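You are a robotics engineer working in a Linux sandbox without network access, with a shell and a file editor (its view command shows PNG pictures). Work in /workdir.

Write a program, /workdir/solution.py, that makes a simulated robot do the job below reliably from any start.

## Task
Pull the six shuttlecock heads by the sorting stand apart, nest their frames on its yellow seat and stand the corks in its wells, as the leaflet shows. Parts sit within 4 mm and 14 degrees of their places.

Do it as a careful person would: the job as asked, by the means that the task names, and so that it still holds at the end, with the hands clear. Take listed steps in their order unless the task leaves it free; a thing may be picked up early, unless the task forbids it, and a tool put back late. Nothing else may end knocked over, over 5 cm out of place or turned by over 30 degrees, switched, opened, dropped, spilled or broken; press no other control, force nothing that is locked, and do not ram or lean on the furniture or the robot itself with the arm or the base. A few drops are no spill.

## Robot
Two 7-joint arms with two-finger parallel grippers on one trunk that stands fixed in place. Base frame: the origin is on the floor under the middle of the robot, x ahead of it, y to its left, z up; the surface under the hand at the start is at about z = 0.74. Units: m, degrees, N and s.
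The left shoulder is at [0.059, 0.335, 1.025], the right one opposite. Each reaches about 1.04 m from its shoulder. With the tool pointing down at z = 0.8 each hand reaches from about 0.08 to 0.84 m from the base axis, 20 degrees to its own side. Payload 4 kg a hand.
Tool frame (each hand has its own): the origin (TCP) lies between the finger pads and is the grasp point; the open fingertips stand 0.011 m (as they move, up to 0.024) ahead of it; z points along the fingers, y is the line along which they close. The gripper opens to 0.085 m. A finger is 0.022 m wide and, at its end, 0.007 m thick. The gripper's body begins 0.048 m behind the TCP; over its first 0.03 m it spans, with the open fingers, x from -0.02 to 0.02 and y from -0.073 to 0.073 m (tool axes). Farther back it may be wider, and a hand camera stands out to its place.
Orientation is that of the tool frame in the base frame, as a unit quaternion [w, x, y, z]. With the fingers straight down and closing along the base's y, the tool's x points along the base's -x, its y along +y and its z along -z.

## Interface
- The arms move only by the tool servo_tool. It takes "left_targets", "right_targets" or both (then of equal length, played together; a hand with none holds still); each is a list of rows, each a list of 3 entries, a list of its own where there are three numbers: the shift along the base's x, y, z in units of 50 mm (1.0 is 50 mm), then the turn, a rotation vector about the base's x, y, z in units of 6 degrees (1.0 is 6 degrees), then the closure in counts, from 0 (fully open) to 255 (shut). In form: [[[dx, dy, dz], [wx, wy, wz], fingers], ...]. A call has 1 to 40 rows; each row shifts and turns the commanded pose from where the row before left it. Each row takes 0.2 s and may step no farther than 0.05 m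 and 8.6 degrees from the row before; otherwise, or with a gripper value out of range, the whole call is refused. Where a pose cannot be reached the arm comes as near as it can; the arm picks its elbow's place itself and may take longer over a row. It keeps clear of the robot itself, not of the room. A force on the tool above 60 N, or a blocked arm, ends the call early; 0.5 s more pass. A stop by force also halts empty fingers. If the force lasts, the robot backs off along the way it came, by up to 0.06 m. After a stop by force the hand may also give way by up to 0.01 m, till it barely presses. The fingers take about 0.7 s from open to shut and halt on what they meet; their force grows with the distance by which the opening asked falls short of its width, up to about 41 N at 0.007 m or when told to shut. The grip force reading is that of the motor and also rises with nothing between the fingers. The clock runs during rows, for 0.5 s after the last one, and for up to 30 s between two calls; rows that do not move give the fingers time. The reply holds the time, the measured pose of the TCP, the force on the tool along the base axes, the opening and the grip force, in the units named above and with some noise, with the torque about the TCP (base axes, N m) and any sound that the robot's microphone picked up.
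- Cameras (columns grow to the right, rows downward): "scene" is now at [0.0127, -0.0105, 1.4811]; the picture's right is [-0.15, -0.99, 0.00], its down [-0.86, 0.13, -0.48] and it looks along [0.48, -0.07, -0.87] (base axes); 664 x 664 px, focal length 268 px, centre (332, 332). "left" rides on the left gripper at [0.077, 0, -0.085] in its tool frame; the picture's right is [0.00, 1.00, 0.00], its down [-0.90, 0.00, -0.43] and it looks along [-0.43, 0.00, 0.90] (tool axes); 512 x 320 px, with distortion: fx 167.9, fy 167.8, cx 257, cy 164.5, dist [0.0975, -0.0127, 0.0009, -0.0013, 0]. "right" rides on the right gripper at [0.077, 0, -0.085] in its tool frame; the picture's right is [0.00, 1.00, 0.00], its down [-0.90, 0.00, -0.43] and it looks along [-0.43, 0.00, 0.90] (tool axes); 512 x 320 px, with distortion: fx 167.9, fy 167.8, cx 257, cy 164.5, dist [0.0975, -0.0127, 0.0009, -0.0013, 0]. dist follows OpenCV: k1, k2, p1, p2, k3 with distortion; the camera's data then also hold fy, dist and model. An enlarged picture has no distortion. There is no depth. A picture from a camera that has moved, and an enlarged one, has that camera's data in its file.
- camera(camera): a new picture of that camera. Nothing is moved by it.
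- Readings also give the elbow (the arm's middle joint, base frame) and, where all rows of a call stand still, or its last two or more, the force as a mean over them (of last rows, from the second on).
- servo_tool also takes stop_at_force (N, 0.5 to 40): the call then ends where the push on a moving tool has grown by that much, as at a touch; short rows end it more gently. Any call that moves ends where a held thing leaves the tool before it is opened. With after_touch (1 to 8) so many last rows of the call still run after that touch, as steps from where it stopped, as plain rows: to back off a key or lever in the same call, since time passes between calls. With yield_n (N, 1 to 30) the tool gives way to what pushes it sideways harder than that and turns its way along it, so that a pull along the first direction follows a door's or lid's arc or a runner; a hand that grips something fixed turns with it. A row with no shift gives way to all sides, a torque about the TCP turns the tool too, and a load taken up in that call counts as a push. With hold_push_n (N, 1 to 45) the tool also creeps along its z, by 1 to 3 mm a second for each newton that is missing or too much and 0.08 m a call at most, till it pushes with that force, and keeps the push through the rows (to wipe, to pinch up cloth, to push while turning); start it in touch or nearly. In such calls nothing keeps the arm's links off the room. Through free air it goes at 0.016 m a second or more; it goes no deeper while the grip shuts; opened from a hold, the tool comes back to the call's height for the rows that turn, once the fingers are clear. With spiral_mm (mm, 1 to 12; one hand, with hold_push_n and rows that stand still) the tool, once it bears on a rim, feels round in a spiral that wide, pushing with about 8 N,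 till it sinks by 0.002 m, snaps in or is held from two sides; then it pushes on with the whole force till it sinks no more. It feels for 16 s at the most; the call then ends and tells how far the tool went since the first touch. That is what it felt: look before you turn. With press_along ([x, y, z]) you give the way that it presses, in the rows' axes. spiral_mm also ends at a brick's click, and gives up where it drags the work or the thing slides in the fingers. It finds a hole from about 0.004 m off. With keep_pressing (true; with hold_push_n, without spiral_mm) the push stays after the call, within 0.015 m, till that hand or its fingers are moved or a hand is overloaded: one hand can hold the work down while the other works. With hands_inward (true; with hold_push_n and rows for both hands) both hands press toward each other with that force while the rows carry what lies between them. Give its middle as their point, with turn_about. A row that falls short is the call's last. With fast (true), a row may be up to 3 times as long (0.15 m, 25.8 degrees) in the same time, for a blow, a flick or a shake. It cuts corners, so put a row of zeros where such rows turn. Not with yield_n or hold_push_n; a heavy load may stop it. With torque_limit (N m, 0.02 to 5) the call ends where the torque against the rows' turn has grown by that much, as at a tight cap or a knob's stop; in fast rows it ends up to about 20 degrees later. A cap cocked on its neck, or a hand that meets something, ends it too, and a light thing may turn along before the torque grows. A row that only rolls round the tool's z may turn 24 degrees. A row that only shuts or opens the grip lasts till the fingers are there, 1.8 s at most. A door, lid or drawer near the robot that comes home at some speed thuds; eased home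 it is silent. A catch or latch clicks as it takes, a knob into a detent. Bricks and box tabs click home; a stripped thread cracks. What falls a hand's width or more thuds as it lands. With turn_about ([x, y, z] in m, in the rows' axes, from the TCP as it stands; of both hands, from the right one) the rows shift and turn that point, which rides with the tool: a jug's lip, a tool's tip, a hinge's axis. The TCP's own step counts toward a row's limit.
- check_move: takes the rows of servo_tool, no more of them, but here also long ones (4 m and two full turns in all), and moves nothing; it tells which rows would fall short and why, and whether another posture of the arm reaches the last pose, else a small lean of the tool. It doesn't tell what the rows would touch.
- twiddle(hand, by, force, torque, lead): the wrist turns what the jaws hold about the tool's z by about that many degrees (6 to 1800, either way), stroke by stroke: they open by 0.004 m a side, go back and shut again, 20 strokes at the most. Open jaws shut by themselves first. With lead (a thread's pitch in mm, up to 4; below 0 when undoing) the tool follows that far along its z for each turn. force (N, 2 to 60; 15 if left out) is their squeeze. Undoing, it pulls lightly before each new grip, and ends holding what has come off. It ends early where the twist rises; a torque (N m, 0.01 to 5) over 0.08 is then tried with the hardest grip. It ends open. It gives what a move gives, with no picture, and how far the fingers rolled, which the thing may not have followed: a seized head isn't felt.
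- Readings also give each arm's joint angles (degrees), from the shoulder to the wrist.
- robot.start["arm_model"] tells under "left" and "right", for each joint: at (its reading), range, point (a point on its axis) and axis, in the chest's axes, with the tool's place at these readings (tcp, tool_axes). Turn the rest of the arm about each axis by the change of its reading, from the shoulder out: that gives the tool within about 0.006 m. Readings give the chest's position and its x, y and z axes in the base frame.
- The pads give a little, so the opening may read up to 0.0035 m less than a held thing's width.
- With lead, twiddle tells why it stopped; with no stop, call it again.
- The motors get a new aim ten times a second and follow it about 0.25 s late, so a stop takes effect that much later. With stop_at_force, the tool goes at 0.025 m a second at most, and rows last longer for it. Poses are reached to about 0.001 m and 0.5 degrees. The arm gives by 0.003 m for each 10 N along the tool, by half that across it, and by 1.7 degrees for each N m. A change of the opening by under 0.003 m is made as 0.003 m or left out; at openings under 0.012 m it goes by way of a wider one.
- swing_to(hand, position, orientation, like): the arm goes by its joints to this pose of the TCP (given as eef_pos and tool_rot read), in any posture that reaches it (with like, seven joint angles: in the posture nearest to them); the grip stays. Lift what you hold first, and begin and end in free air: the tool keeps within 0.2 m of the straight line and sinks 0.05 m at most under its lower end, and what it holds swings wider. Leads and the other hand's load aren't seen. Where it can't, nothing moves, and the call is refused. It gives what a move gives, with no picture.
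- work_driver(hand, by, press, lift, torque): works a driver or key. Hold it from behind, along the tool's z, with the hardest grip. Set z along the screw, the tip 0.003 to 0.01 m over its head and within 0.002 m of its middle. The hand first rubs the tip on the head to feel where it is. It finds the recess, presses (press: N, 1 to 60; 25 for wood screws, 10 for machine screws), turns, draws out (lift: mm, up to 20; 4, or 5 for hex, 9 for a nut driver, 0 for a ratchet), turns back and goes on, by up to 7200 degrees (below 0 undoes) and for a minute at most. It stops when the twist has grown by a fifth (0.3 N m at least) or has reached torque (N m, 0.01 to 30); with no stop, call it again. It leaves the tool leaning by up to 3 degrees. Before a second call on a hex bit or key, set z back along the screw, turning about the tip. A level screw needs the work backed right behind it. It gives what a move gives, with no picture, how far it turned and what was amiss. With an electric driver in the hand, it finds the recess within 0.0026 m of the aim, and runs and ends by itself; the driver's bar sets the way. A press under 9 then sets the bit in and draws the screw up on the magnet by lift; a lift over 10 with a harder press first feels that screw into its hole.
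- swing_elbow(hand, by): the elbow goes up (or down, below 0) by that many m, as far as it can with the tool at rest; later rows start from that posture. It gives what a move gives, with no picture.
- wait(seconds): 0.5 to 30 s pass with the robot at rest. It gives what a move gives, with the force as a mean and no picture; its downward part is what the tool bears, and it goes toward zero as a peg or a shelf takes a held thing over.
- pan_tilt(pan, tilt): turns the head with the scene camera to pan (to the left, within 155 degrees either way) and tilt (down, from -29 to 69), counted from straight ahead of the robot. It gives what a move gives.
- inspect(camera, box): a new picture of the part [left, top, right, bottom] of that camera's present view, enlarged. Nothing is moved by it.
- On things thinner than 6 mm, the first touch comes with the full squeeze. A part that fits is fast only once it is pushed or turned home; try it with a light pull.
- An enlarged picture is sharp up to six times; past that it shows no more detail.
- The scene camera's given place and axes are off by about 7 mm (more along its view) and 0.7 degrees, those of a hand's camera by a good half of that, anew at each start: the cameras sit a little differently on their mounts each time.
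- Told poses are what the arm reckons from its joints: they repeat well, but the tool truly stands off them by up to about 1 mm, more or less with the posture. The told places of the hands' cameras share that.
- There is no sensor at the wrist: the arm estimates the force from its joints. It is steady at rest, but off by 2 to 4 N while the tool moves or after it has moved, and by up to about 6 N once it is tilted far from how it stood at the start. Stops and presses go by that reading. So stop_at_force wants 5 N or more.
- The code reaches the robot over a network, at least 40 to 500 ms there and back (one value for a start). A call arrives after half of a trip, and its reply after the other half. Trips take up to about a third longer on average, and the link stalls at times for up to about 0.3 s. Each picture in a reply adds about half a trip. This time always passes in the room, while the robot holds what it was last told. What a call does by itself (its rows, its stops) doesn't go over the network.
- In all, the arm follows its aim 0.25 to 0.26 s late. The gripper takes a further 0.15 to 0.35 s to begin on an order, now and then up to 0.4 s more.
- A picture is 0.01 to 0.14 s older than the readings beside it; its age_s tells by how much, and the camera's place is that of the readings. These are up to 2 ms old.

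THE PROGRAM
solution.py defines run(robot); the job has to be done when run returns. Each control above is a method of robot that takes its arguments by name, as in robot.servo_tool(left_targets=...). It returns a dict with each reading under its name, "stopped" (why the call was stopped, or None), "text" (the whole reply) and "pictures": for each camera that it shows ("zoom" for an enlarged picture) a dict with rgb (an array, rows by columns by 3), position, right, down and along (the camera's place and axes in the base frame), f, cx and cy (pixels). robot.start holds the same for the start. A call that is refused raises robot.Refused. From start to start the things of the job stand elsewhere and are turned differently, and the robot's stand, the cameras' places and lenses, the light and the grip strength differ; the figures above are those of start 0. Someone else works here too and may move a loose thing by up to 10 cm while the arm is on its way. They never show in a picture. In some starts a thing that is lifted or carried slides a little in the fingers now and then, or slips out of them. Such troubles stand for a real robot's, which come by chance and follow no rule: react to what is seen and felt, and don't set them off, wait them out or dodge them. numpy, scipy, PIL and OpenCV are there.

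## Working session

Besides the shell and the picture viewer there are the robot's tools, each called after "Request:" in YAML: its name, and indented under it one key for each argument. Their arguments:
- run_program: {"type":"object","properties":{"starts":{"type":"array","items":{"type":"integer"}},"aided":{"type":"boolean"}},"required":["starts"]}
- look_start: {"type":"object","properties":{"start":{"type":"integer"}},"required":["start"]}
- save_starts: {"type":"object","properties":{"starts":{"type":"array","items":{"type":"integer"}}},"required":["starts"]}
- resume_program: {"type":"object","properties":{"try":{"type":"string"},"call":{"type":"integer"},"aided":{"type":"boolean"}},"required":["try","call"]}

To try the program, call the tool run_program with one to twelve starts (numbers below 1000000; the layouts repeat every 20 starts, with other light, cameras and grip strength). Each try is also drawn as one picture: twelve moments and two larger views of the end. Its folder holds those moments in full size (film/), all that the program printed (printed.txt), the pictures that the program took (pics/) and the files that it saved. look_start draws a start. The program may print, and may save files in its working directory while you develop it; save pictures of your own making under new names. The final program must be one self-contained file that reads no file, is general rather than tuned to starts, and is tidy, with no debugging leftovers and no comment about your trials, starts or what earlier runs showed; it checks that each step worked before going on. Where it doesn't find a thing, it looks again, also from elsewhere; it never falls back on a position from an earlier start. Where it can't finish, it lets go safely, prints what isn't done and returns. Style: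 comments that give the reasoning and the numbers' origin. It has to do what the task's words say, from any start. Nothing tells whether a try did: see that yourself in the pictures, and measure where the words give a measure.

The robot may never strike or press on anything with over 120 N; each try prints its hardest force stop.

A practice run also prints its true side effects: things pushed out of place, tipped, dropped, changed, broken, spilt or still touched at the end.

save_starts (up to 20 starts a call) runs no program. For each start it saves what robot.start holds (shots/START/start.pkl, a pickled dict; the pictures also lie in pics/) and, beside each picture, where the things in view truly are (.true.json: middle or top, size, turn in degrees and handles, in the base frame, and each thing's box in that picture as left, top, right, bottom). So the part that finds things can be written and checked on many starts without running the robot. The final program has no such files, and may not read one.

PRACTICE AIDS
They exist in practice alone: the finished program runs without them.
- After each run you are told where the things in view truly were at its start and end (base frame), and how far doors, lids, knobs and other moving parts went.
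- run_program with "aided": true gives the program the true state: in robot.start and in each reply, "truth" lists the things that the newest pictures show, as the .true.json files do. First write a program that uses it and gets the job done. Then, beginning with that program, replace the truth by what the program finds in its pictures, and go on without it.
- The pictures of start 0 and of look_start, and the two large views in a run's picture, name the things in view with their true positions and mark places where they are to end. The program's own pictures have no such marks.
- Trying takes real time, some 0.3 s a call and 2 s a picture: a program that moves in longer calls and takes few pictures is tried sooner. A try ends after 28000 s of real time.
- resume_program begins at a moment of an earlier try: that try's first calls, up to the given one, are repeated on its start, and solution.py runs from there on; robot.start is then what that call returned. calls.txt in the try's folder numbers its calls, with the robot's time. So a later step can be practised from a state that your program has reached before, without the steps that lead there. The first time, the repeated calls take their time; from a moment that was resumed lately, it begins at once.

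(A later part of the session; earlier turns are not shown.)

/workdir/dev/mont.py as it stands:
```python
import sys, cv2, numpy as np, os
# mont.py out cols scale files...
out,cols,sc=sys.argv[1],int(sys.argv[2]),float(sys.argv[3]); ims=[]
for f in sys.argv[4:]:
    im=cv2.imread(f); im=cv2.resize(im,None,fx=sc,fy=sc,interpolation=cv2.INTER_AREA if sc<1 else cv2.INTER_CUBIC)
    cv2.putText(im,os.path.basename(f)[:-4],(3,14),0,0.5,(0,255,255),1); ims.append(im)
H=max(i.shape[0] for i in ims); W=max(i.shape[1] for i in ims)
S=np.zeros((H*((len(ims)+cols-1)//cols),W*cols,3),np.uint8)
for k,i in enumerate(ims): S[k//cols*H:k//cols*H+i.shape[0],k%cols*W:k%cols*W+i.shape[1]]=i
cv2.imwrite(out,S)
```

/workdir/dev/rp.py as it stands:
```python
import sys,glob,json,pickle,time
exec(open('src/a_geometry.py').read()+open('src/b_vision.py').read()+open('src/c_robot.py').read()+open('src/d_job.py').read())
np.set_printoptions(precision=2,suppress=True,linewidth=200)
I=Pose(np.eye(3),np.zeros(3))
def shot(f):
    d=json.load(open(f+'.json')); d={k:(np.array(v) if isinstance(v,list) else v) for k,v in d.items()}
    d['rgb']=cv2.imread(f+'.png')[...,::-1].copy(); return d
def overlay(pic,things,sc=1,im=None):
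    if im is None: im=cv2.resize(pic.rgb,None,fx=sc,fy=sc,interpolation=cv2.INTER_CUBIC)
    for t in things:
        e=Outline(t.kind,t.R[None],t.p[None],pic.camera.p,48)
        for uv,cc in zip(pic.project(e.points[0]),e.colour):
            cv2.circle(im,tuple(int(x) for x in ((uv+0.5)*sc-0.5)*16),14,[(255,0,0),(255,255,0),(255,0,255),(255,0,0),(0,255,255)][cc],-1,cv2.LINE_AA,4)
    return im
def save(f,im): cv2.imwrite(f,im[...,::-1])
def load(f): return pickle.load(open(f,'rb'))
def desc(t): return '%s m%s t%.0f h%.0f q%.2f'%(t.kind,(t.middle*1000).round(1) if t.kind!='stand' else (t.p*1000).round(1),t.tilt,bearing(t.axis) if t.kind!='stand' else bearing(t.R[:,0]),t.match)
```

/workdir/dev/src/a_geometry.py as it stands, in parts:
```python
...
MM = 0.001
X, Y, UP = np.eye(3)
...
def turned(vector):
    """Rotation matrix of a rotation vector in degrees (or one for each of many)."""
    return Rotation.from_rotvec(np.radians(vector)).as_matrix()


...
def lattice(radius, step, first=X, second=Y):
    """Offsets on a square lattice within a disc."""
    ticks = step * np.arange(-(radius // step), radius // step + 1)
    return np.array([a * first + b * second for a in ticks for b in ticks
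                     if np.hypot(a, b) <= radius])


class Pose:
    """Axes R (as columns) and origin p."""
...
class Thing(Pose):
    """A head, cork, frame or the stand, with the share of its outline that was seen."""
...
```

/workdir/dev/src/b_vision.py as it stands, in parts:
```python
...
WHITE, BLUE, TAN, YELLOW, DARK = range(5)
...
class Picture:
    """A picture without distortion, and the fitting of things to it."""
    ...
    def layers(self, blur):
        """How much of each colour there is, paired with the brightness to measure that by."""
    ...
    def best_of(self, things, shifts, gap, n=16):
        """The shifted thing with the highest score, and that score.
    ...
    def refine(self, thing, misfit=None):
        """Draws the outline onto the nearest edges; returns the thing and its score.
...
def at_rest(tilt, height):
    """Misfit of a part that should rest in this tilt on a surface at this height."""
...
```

```bash
cd /workdir/runs && cut -c1-200 013_start13/printed.txt | head -135
```

```text
t40 stand [620.9 172.7 748. ] -0.24 {'scene': (array([-4. ,  6.9, -7.4]), array([ 9.3, -6.6,  2.2])), 'left': (array([  0.7,   1.2, -14.7]), array([-1. , -2.1, -0.6])), 'right': (array([-6.2,  0.8,  4
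t40 SURVEY 1 h82:0.74 h82:0.75 h82:0.74 h82:0.74 h82:0.62 h82:0.51 nested 0 wells 0
  close left head m[484.  -78.3 755.6] t82 h22 q0.81 d [ 1.3 -1.9 -0. ] 0 TRUE e[ 1.3 -1.  -0.1] dt-0
  take left lean 0 w 0.0255 J[ 35  55 -20  76  21  53  98] P[  59    0   51 -112]
  exam left head d [ 0.1 -0.7  0.3] ang 0.6 q0.67 TRUE e[-0.7  0.5 -0.3] dt-0 #1 J[ 15  51  12  90 -56  71 -69] P[ 53 -49  65  75] J[ 10  46   0  82 -46  71  95] P[56 47 71 95]
     right stop:  ['heard: pop'] left [ 0.1  0.7 -0. ] F [-3.4, -0.5, -1.3]
  exam right frame d [0.2 0.6 0.9] ang 1.1 q0.69 TRUE e[ 0.1  0.8 -0.6] dt-1 #2 J[ 42  42  20  84 -16  56  72] P[55  0 55 59] 
  down right frame m[519.9 -52.9 759.7] t0 h90 q0.69 low 739.7 lean 1 [-11.6, -11.7]
  exam left cork d [ 0.1 -0.2 -0.1] ang 0.5 q0.51 TRUE e[0.  0.7 0.2] dt1 #3 J[ 37  34  24 109 -24  42 -59] P[44 -5 39 78] 
  down left cork m[447.6 161.8 752.7] t79 h-120 q0.51 low 739.8 lean 4 [-6.4, -4.7, -4.6]
t110 SURVEY 2 c79:0.95 h82:0.75 h82:0.74 h82:0.74 h82:0.62 h82:0.52 f0:0.46 nested 0 wells 0
  close left cork m[447.3 160.8 753.1] t80 h-121 q0.95 d [-0.3 -1.   0.1] 1 TRUE e[ 0.3 -0.2  0.1] dt1
  take left lean 44 w 0.026 J[ 88  67  55 105 -12  41 -99] P[ 47  49  57 154]
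  exam left cork d [-0.2 -0.1  0.2] ang 0.6 q0.72 TRUE e[-0.2  0.3 -0.5] dt0 #4 J[ 12  44  16 101 -45  67 -28] P[ 48 -37  61  37] 
  down left cork m[436.3 150.1 751.6] t0 h154 q0.72 low 740.1 lean 35 [-5.9, -5.8]
t135 SURVEY 3 c0:0.88 h82:0.75 h82:0.75 h82:0.74 h82:0.62 h82:0.52 f0:0.45 nested 0 wells 0
  close right head m[437.  248.7 756. ] t82 h48 q0.82 d [-0.7 -1.2  0.4] 0 TRUE e[0.  0.3 0.3] dt-0
  take right lean 10 w 0.0255 J[ 54  58  -9  66  13  47 162] P[ 62  -2  47 169]
  exam right head d [-0.2 -1.7  0.8] ang 1.0 q0.74 TRUE e[ 1.2  0.4 -0.4] dt1 #5 J[ 21  53  25  94 -68  80 -60] P[ 51  55  65 -68] J[ -1  49 -15  84 -41  66  95] P[  55  -51   72 -101]
     left stop:  ['heard: pop'] left [-0.1  0.5  0.6] F [-1.0, 2.0, -0.3]
  exam left frame d [ 0.3 -0.7  0.4] ang 1.9 q0.61 TRUE e[ 1.  -0.4 -0.1] dt0 #6 J[ 39  33   8 102  -6  45  62] P[ 47   0  45 -56] 
  down left frame m[436.4  78.  760.2] t0 h3 q0.61 low 740.2 lean 2 [-30.1, -12.2, -12.2]
  exam right cork d [0.6 0.9 0.2] ang 0.7 q0.51 TRUE e[1.1 0.  0. ] dt2 #7 J[ 33  39  33 106 -40  54 -38] P[ 46  18  46 -59] 
  down right cork m[ 459.9 -174.2  752.4] t79 h120 q0.51 low 739.5 lean 14 [-2.1]
t207 SURVEY 4 c0:0.89 h82:0.74 h82:0.74 f0:0.62 h82:0.62 c79:0.59 h82:0.52 f0:0.46 nested 0 wells 0
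  close right cork m[ 460.8 -173.1  753.2] t79 h118 q0.93 d [0.9 1.1 0.2] 1 TRUE e[ 0.8 -0.1  0.2] dt0
  take right lean 44 w 0.026 J[ 85  68  58 105 -16  42 -94] P[  47  -49   57 -153]
  exam right cork d [-0.  -0.8  0.5] ang 0.6 q0.62 TRUE e[-0.5  0.2 -0.6] dt0 #8 J[32 58 15 67 -7 92 12] P[62 -2 92  4] 
  down right cork m[ 448.3 -161.9  750.9] t0 h122 q0.62 low 739.4 lean 36 [-5.0, -5.0]
t234 SURVEY 5 c0:0.89 c0:0.87 h82:0.74 h82:0.74 f0:0.62 h82:0.62 h82:0.52 f0:0.46 nested 0 wells 0
  close left head m[496.7  35.  755.6] t82 h-124 q0.77 d [ 0.6 -0.2 -0.4] 1 TRUE e[-0.4  0.6 -0.1] dt-0
  take left lean 0 w 0.0255 J[ 51  51  34  90 -35  50 -60] P[53  0 43 88]
  exam left head d [-0.  -1.1  0.4] ang 0.7 q0.76 TRUE e[ 0.   0.1 -0. ] dt0 #9 J[ 22  52  23  91 -63  77 -66] P[ 53 -50  65  75] J[  7  47  -5  81 -43  70  93] P[56 47 72 95]
     right stop:  ['heard: pop'] left [-0.3  0.4 -0.5] F [-1.6, -0.3, -0.6]
  exam right frame d [0.1 0.1 0.9] ang 0.7 q0.64 TRUE e[ 0.2  0.4 -0.6] dt-0 #10 J[ 47  43  14  81 -12  57  60] P[57  0 57 50] 
  down right frame m[484.4  18.2 759.5] t0 h-156 q0.64 low 739.4 lean 1 [-11.4, -11.5]
  exam left cork d [0.1 0.  0.1] ang 0.3 q0.49 TRUE e[-0.1  1.  -0.2] dt1 #11 J[ 40  32  34 119 -33  40 -44] P[39 -6 34 71] 
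  down left cork m[412.8 210.2 752.4] t79 h-120 q0.49 low 739.5 lean 4 [-3.4, -3.6]
t292 SURVEY 6 c79:0.95 c0:0.88 c0:0.86 h82:0.74 f0:0.62 h82:0.62 f0:0.61 h82:0.52 f0:0.46 nested 0 wells 0
  close left cork m[412.9 209.5 753.1] t80 h-120 q0.96 d [ 0.  -0.7  0.1] 1 TRUE e[-0.1  0.5  0.1] dt1
  take left lean 44 w 0.026 J[  87   62   50  117   -3   31 -107] P[ 41  54  51 163]
  exam left cork d [ 0.7 -0.5  0.5] ang 1.0 q0.70 TRUE e[ 0.8  1.5 -0.1] dt-0 #12 J[ -1  41   8 106 -38  64 -26] P[ 45 -33  61  31] 
  down left cork m[411.6 209.7 750.3] t0 h-140 q0.70 low 738.8 lean 35 [-5.1, -5.1]
t318 SURVEY 7 c0:0.88 c0:0.87 c0:0.86 h82:0.74 f0:0.63 h82:0.62 f0:0.60 h82:0.52 f0:0.45 nested 0 wells 0
  close left head m[522.6 158.8 755.7] t82 h-68 q0.76 d [-7.4 -3.2  0. ] 1 TRUE e[-0.1 -0.4 -0. ] dt-0
  take left lean 0 w 0.026 J[  32   45   20   99  -22   40 -111] P[ 49   0  38 131]
  exam left head d [ 0.1 -0.2  0.3] ang 0.6 q0.63 TRUE e[-0.4 -0.  -0.2] dt0 #13 J[  5  50  -5  90 -46  63 -77] P[ 53 -50  65  75] J[ 14  47   7  80 -50  76  97] P[57 46 73 93]
     right stop:  ['heard: pop'] left [ 1.3 -1.4  0.9] F [-1.5, -0.6, -0.5]
  exam right frame d [0.3 0.3 1.5] ang 2.4 q0.68 TRUE e[-0.5  0.2 -0.9] dt0 #14 J[ 53  36  26 100 -20  49  72] P[49  0 47 54] 
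  down right frame m[436.1 -54.4 759.8] t0 h-40 q0.68 low 739.8 lean 3 [-11.7, -11.8]
  exam left cork d [0.1 0.  0.2] ang 0.6 q0.52 TRUE e[ 0.6  1.1 -0.2] dt1 #15 J[ 28  40   8  95 -11  47 -73] P[51 -4 47 80] 
  down left cork m[508.7 125.4 752.5] t79 h-119 q0.52 low 739.5 lean 3 [-4.5, -4.5]
t375 SURVEY 8 c79:0.96 c0:0.88 c0:0.87 c0:0.87 h82:0.74 f0:0.62 h82:0.62 f0:0.61 f0:0.46 f0:0.46 nested 0 wells 0
  close left cork m[508.6 125.  753.2] t80 h-120 q0.96 d [-0.1 -0.5  0.2] 1 TRUE e[ 0.6 -0.   0.2] dt1
  take left lean 37 w 0.026 J[ 74  62  48  93  -8  46 -98] P[ 52  43  57 139]
  exam left cork d [0.  0.6 0.1] ang 0.6 q0.61 TRUE e[ 0.2  0.7 -0.3] dt1 #16 J[  7  54   8  82 -45  76 -37] P[ 56 -39  73  42] 
  down left cork m[508.4 113.7 751. ] t0 h81 q0.61 low 739.5 lean 43 [-3.6, -3.4]
t402 SURVEY 9 c0:0.89 c0:0.88 c0:0.87 c0:0.87 h82:0.75 f0:0.62 h82:0.62 f0:0.61 f0:0.46 f0:0.46 nested 0 wells 0
  close right head m[656.5 -75.6 755.9] t81 h-14 q0.82 d [-0.4 -0.1  0.2] 0 TRUE e[-0.9  0.3  0.2] dt-1
  take right lean 10 w 0.0255 J[ 31  55   8  73   0  45 139] P[ 60 -10  46 132]
  exam right head d [-0.2 -1.3  0.6] ang 1.1 q0.66 TRUE e[ 1.5  0.8 -0.6] dt1 #17 J[ 24  54  31  93 -70  84 -60] P[ 52  54  66 -69] J[ -6  50 -23  85 -36  63  91] P[  55  -52   72 -101]
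     left stop:  ['heard: pop'] left [-1.3  0.1  0.6] F [0.4, -0.6, -0.2]
  exam left frame d [0.5 0.2 0.2] ang 1.2 q0.56 TRUE e[ 1.5 -0.2  0.2] dt0 #18 J[43 34  3 99 -2 47 50] P[ 49   1  47 -47] 
  down left frame m[412.   17.5 760. ] t0 h12 q0.56 low 740.0 lean 1 [-11.9, -12.0]
  exam right cork d [ 0.4  0.5 -0.2] ang 0.5 q0.54 TRUE e[ 1.3 -0.6  0.2] dt1 #19 J[ 44  44  44 102 -54  56 -62] P[ 48  20  40 -91] 
  exam right cork d [ 0.2  1.2 -0.4] ang 1.4 q0.67 TRUE e[-0.6  0.5 -0. ] dt2 #20 J[39 40  9 96 12 45 79] P[ 50 -19  47  72] 
  down right cork m[ 508.7 -125.8  752.9] t79 h-60 q0.67 low 740.0 lean 15 None
t477 SURVEY 10 c79:0.96 c0:0.89 c0:0.88 c0:0.87 c0:0.86 f0:0.65 f0:0.62 h82:0.62 f0:0.61 f0:0.46 f0:0.46 nested 0 wells 0
  close right cork m[ 509.4 -127.3  753. ] t80 h-60 q0.92 d [ 0.7 -1.5 -0. ] 1 TRUE e[ 0.4 -0.3  0. ] dt1
  take right lean 35 w 0.026 J[ 21  59  32  86 -58  77 -26] P[ 55  36  62 -41]
  exam right cork d [ 0.2 -0.6  1.1] ang 1.9 q0.94 TRUE e[-0.2  0.7 -0.4] dt2 #21 J[  4  66 -10  54 -18  95 143] P[ 66  26  97 147] 
  down right cork m[ 507.9 -125.8  751.2] t0 h-74 q0.94 low 739.6 lean 43 [-5.0, -5.0]
t511 SURVEY 11 c0:0.89 c0:0.89 c0:0.88 c0:0.86 c0:0.86 f0:0.65 f0:0.62 h82:0.62 f0:0.60 f0:0.46 f0:0.45 nested 0 wells 0
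  close left head m[583.2 295.2 755.7] t82 h-65 q0.81 d [-1.3  0.1 -0.1] 0 TRUE e[-0.1  0.1 -0. ] dt-0
  take left lean 0 w 0.0255 J[ 27  53  44  92 -44  53 -82] P[ 52   0  42 118]
  exam left head d [ 0.2 -0.6  0.6] ang 0.8 q0.64 TRUE e[-0.3  0.1 -0. ] dt-0 #22 J[ 21  51  21  91 -62  76 -66] P[ 53 -49  65  75] J[ 10  46   0  83 -47  72  96] P[56 47 71 95]
     right stop:  ['heard: pop'] left [ 0.8  0.1 -1.5] F [-3.1, 0.2, -1.4]
  exam right frame d [ 0.8 -0.9  0.8] ang 1.1 q0.69 TRUE e[ 0.5 -0.3 -0.9] dt0 #23 J[ 45  29  18 112 -14  41  71] P[43  0 41 58] 
  down right frame m[ 399.7 -113.2  759.5] t0 h-143 q0.69 low 739.5 lean 1 [-11.5, -11.5]
  exam left cork d [ 0.4 -0.4  0.2] ang 0.5 q0.59 TRUE e[0.7 0.7 0.5] dt1 #24 J[ 30  37  33 107 -32  47 -39] P[45 -5 41 64] 
  down left cork m[483.9 257.7 752.6] t79 h-120 q0.59 low 739.6 lean 3 [-4.7, -4.7]
t567 SURVEY 12 c79:0.92 c0:0.89 c0:0.89 c0:0.88 c0:0.87 c0:0.87 f0:0.65 f0:0.62 f0:0.61 f0:0.46 f0:0.46 f0:0.46 nested 0 wells 0
  close left cork m[483.9 256.5 753.1] t80 h-120 q0.93 d [-0.  -1.3  0.1] 1 TRUE e[-0.1  0.5  0.1] dt1
  take left lean 37 w 0.026 J[ 72  59  54 116 -18  25 -78] P[ 41  60  43 151]
  exam left cork d [0.2 0.4 0. ] ang 0.4 q0.60 TRUE e[0.1 1.3 0. ] dt1 #25 J[ -2  53  18  85 -42  84 -23] P[ 55 -32  77  32] 
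  down left cork m[484.3 246.1 751.4] t0 h100 q0.60 low 739.9 lean 43 [-5.0, -5.0]
t594 SURVEY 13 c0:0.90 c0:0.89 c0:0.89 c0:0.88 c0:0.87 c0:0.86 f0:0.65 f0:0.63 f0:0.61 f0:0.47 f0:0.46 f0:0.46 nested 0 wells 0
  close left frame m[411.6  19.  760. ] t2 h-174 q0.70 d [ 0.8 -1.  -0.2] 4 TRUE e[ 0.6 -0.  -0. ] dt2
  take left lean 0 w 0.0395 J[ 46  40   7 101  -7  40 -50] P[48  0 40 57]
  exam left frame d [ 0.1 -1.9  0.2] ang 0.2 q0.48 TRUE e[-0.1  1.4 -1.1] dt-1 #26 J[ 18  48   7  70  -7  64 -26] P[61 -1 64 30] 
  down left frame m[621.1 173.5 770.7] t0 h156 q0.48 low 750.7 lean 2 [-11.7, -11.7]
Trying again: the frame does not sit in its place.
t619 SURVEY 14 c0:0.90 c0:0.89 c0:0.89 c0:0.89 c0:0.87 c0:0.86 f0:0.62 f0:0.61 f0:0.47 f0:0.46 f0:0.46 f0:0.11 nested 0 wells 0
  close left frame m[ 401.3 -114.7  760. ] t2 h-162 q0.71 d [ 1.6 -1.5  0. ] 2 TRUE e[0.3 0.3 0. ] dt2
  take left lean 0 w 0.0381 J[ 45  50 -14  80  14  52 -32] P[57  0 51 23]
Trying again: there is no place for the frame.
  exam left frame d [ 0.4 -0.9  0.3] ang 2.5 q0.60 TRUE e[ 0.2  0.9 -0.6] dt0 #27 J[ 34  35  -9  98   4  47 -44] P[49 -3 47 39] 
  down left frame m[412.   17.7 759.8] t0 h-97 q0.60 low 739.8 lean 3 [-11.9, -11.8]
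t645 SURVEY 15 c0:0.90 c0:0.89 c0:0.89 c0:0.88 c0:0.86 c0:0.86 f0:0.64 f0:0.62 f0:0.61 f0:0.47 f0:0.45 f0:0.10 nested 0 wells 0
  close left frame m[411.   17.3 760. ] t2 h-173 q0.71 d [ 0.7 -0.9 -0.2] 4 TRUE e[ 1.   0.3 -0. ] dt2
  take left lean 0 w 0.0395 J[ 38  40  -5 100   4  40 -60] P[48  0 40 57]
Trying again: there is no place for the frame.
  exam left frame d [-0.2 -0.8  0.4] ang 0.6 q0.35 TRUE e[-0.   0.4 -0.5] dt-1 #28 J[ 39  35  -2  97  -1  49 -70] P[50 -3 49 69] 
  down left frame m[412.4  17.4 759.9] t0 h109 q0.35 low 739.8 lean 3 [-11.8, -11.9]
t669 SURVEY 16 c0:0.89 c0:0.89 c0:0.89 c0:0.88 c0:0.87 c0:0.86 f0:0.62 f0:0.61 f0:0.57 f0:0.47 f0:0.45 f0:0.10 nested 0 wells 0
  close left frame m[435.5  79.  760. ] t2 h-164 q0.71 d [ 0.4 -0.9 -0.2] 3 TRUE e[ 0.5 -0.  -0. ] dt2
  take left lean 0 w 0.0381 J[ 39  38   8 105  -8  37 -87] P[46  0 37 95]
Trying again: there is no place for the frame.
  exam left frame d [-0.3 -1.4  0.5] ang 0.8 q0.42 TRUE e[ 0.5  0.4 -1.2] dt-1 #29 J[ 40  30   8 108  -8  44 -87] P[45 -2 44 93] 
  down left frame m[400.   89.4 759.5] t0 h-58 q0.42 low 739.5 lean 1 [-11.6, -11.5]
t693 SURVEY 17 c0:0.90 c0:0.89 c0:0.89 c0:0.88 c0:0.87 c0:0.86 f0:0.61 f0:0.56 f0:0.51 f0:0.47 f0:0.45 f0:0.10 nested 0 wells 0
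  close left frame m[400.8  89.3 760. ] t2 h144 q0.73 d [ 0.8 -0.1 -0. ] 2 TRUE e[ 0.8  0.3 -0. ] dt2
  take left lean 0 w 0.0395 J[ 28  36 -10 111  10  33   1] P[ 43   0  33 -10]
Trying again: there is no place for the frame.
  exam left frame d [-0.  -0.8 -0.4] ang 0.6 q0.62 TRUE e[ 1.8  0.7 -0.2] dt-1 #30 J[ 23  34 -15 100  12  48  16] P[ 48   0  48 -26] 
  down left frame m[436.5  89.8 760.3] t0 h-76 q0.62 low 740.3 lean 2 [-12.2, -12.3]
t717 SURVEY 18 c0:0.90 c0:0.89 c0:0.89 c0:0.88 c0:0.87 c0:0.86 f0:0.61 f0:0.56 f0:0.47 f0:0.46 f0:0.45 f0:0.10 nested 0 wells 0
  close left frame m[434.9  90.2 760.2] t2 h-124 q0.76 d [-1.6  0.4  0.2] 2 TRUE e[-0.1  0.2  0.2] dt2
  take left lean 0 w 0.0389 J[ 35  38   4 106  -4  36 -14] P[45  0 37 19]
Trying again: there is no place for the frame.
  exam left frame d [0.2 0.4 0.5] ang 1.6 q0.54 TRUE e[ 0.2  0.8 -1.3] dt0 #31 J[ 43  33  15 102 -13  45 -51] P[48 -2 44 62] 
  down left frame m[449.4  77.  759.6] t0 h106 q0.54 low 739.6 lean 1 [-11.7, -11.6]
t743 SURVEY 19 c0:0.90 c0:0.89 c0:0.89 c0:0.88 c0:0.87 c0:0.86 f0:0.61 f0:0.56 f0:0.48 f0:0.47 f0:0.46 f0:0.10 nested 0 wells 0
  close left frame m[412.8  16.9 759.9] t2 h116 q0.72 d [ 0.4 -0.5 -0.1] 2 TRUE e[ 1.8 -0.1 -0.1] dt2
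  take left lean 0 w 0.0395 J[ 39  40  -3 100   4  40  16] P[ 48   0  40 -18]
Trying again: there is no place for the frame.
cpu 19
```

```bash
cd /workdir/runs/013_start13 && awk '$2>590 && $2<622' calls.txt | tr '\n' ';'; ls -la --time-style=full-iso pics | grep png | awk '{print $9}' | tr '\n' ' ' | tail -c 700
```

```text
299 593.5 s servo_tool;300 593.6 s inspect;301 594.1 s check_move;302 597.1 s servo_tool;303 597.2 s inspect;304 597.7 s check_move;305 599.0 s servo_tool;306 602.0 s servo_tool;307 603.6 s servo_tool;308 603.8 s check_move;309 606.6 s servo_tool;310 606.7 s inspect;311 610.7 s servo_tool;312 612.3 s servo_tool;313 613.8 s servo_tool;314 615.8 s servo_tool;315 615.9 s inspect;316 619.2 s servo_tool;317 619.3 s inspect;318 619.8 s check_move;4_zoom.png 163_zoom.png 170_zoom.png 176_zoom.png 179_zoom.png 187_zoom.png 193_zoom.png 196_zoom.png 204_zoom.png 212_zoom.png 220_zoom.png 226_zoom.png 229_zoom.png 236_zoom.png 242_zoom.png 245_zoom.png 254_zoom.png 262_zoom.png 270_zoom.png 273_zoom.png 278_zoom.png 279_zoom.png 282_zoom.png 289_zoom.png 295_zoom.png 298_zoom.png 306_zoom.png 314_zoom.png 321_zoom.png 327_zoom.png 330_zoom.png 337_zoom.png 343_zoom.png 346_zoom.png 353_zoom.png 358_zoom.png 360_zoom.png 363_zoom.png 371_zoom.png 376_zoom.png 377_zoom.png 380_zoom.png 387_zoom.png 393_zoom.png 396_zoom.png 403_zoom.png 408_zoom.png 411_zoom.png 419_zoom.png 424_zoom.png 427_zoom.png 434_zoom.png 440_zoom.png 443_zoom.png 
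```

```bash
cd /workdir/runs/013_start13 && grep -c inspect calls.txt; grep inspect calls.txt | awk '{print NR,$1,$2}' | sed -n '56,66p'; ls pics/*.png | sed -n '60,72p'; cd pics; python ../../../dev/mont.py /tmp/m.png 2 1.2 330_zoom.png 337_zoom.png 343_zoom.png 353_zoom.png 358_zoom.png 360_zoom.png
```

```text
83
56 265 530.3
57 273 543.4
58 280 556.4
59 285 566.8
60 288 571.2
61 295 582.0
62 300 593.6
63 303 597.2
64 310 606.7
65 315 615.9
66 317 619.3
pics/306_zoom.png
pics/314_zoom.png
pics/321_zoom.png
pics/327_zoom.png
pics/330_zoom.png
pics/337_zoom.png
pics/343_zoom.png
pics/346_zoom.png
pics/353_zoom.png
pics/358_zoom.png
pics/360_zoom.png
pics/363_zoom.png
pics/371_zoom.png
```

View /tmp/m.png

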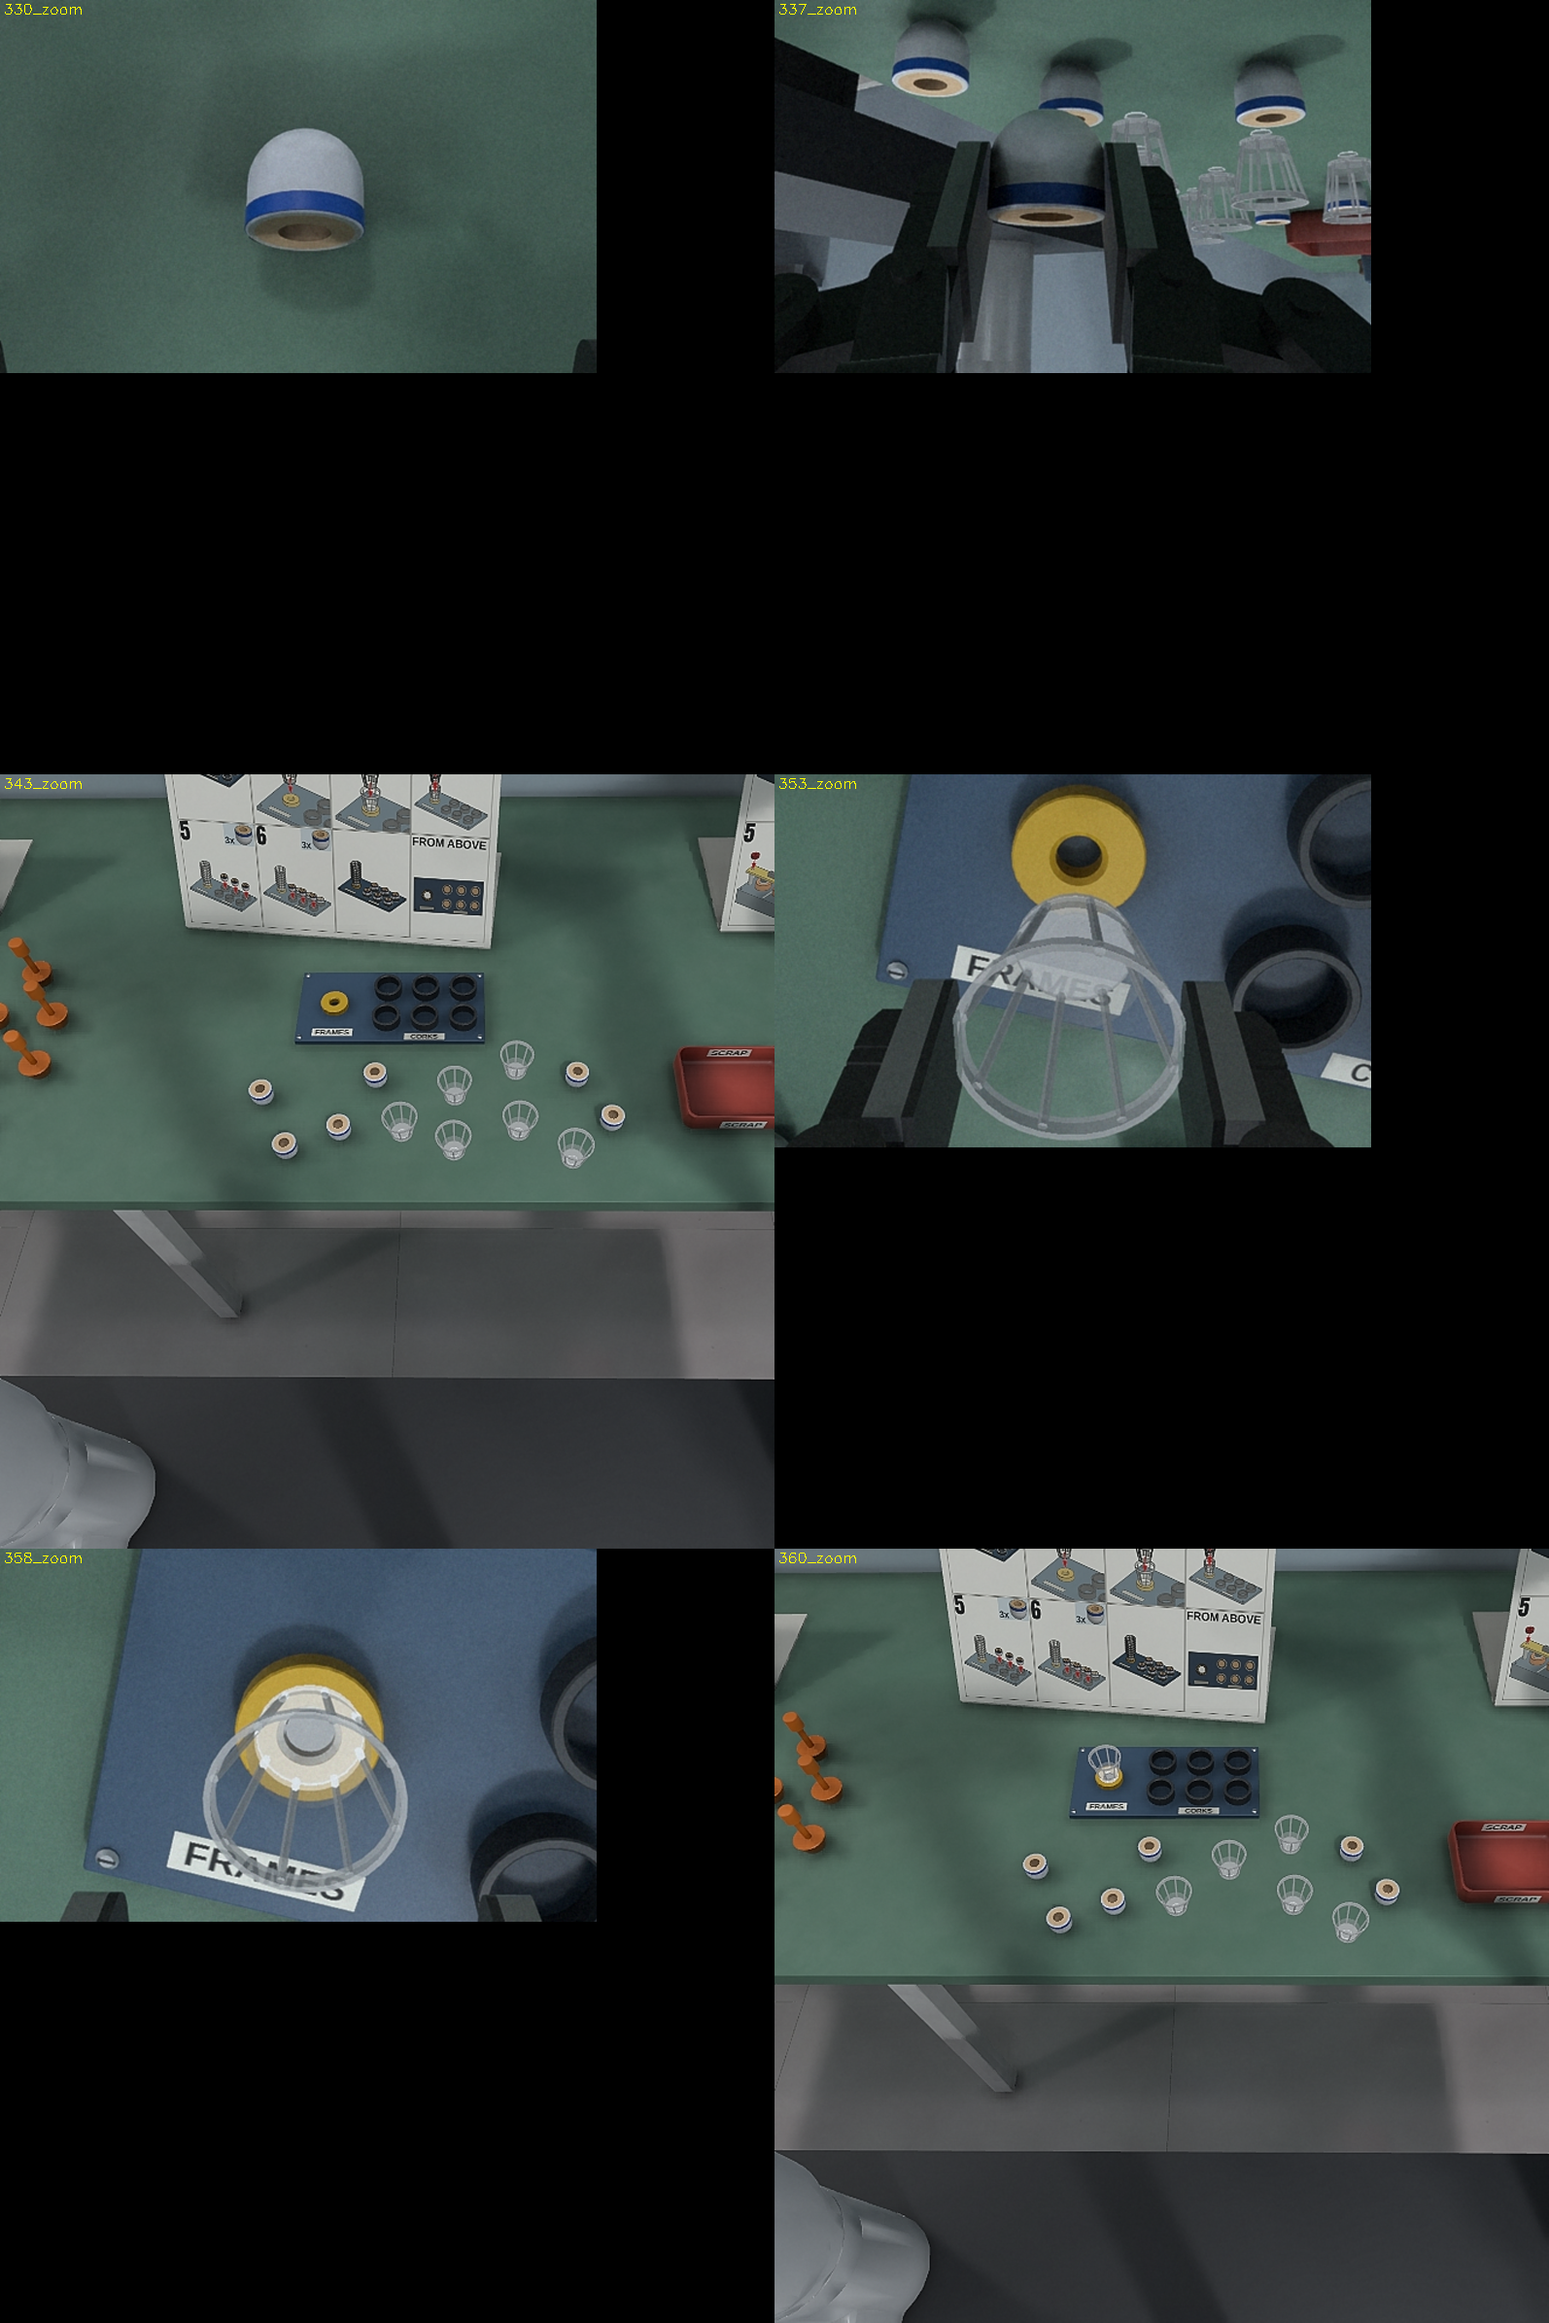

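```bash
cd /workdir/dev && cat > t7.py <<'EOF'
exec(open('rp.py').read())
d=load('../runs/013_start13/exam026.pkl'); corr=Pose(*d['corr'][1:])
part=Thing('frame',turned(156*UP),np.array([0.6211,0.1735,0.7507]))
pic=Picture(shot('../runs/013_start13/pics/358_zoom'),corr)
g,s=pic.best_of([part],lattice(0.0045,0.001),MM,24); print(desc(g),s)
f,s=pic.refine(g); print(desc(f),s)
f2,s=pic.refine(g,at_rest(0,0.751)); print(desc(f2),s)
f3,s=pic.refine(part,at_rest(0,0.751)); print(desc(f3),s)
a=overlay(pic,[f],1); b=overlay(pic,[f3],1)
L=pic.layers(1.0)[WHITE]; w=np.uint8(np.clip(L[...,0]*2,0,255)); 
pic2=Picture(d['shot'],corr); t=Pose(*d['tool'][1:])@Thing(*d['held'])
L=pic2.layers(1.0)[WHITE]; w2=np.uint8(np.clip(L[...,0]*2,0,255)); 
f4,s=pic2.refine(t); print(desc(t),desc(f4),s)
im=np.vstack([np.hstack([a,b,np.dstack([w]*3)]),np.hstack([overlay(pic2,[t]),overlay(pic2,[f4]),np.dstack([w2]*3)])]); save('/tmp/m.png',im)
EOF
python t7.py
```

```text
frame m[620.1 173.5 770.7] t0 h0 q0.58 69.00273560902343
frame m[622.7 173.6 776.7] t2 h179 q0.49 56.43431464072768
frame m[620.6 173.3 771.1] t1 h25 q0.45 40.84460228555315
frame m[620.7 173.4 771.2] t1 h17 q0.45 40.21068664219953
frame m[620.3 171.6 812.1] t0 h105 q0.00 frame m[620.4 173.8 813. ] t1 h80 q0.49 58.11800069747005
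```

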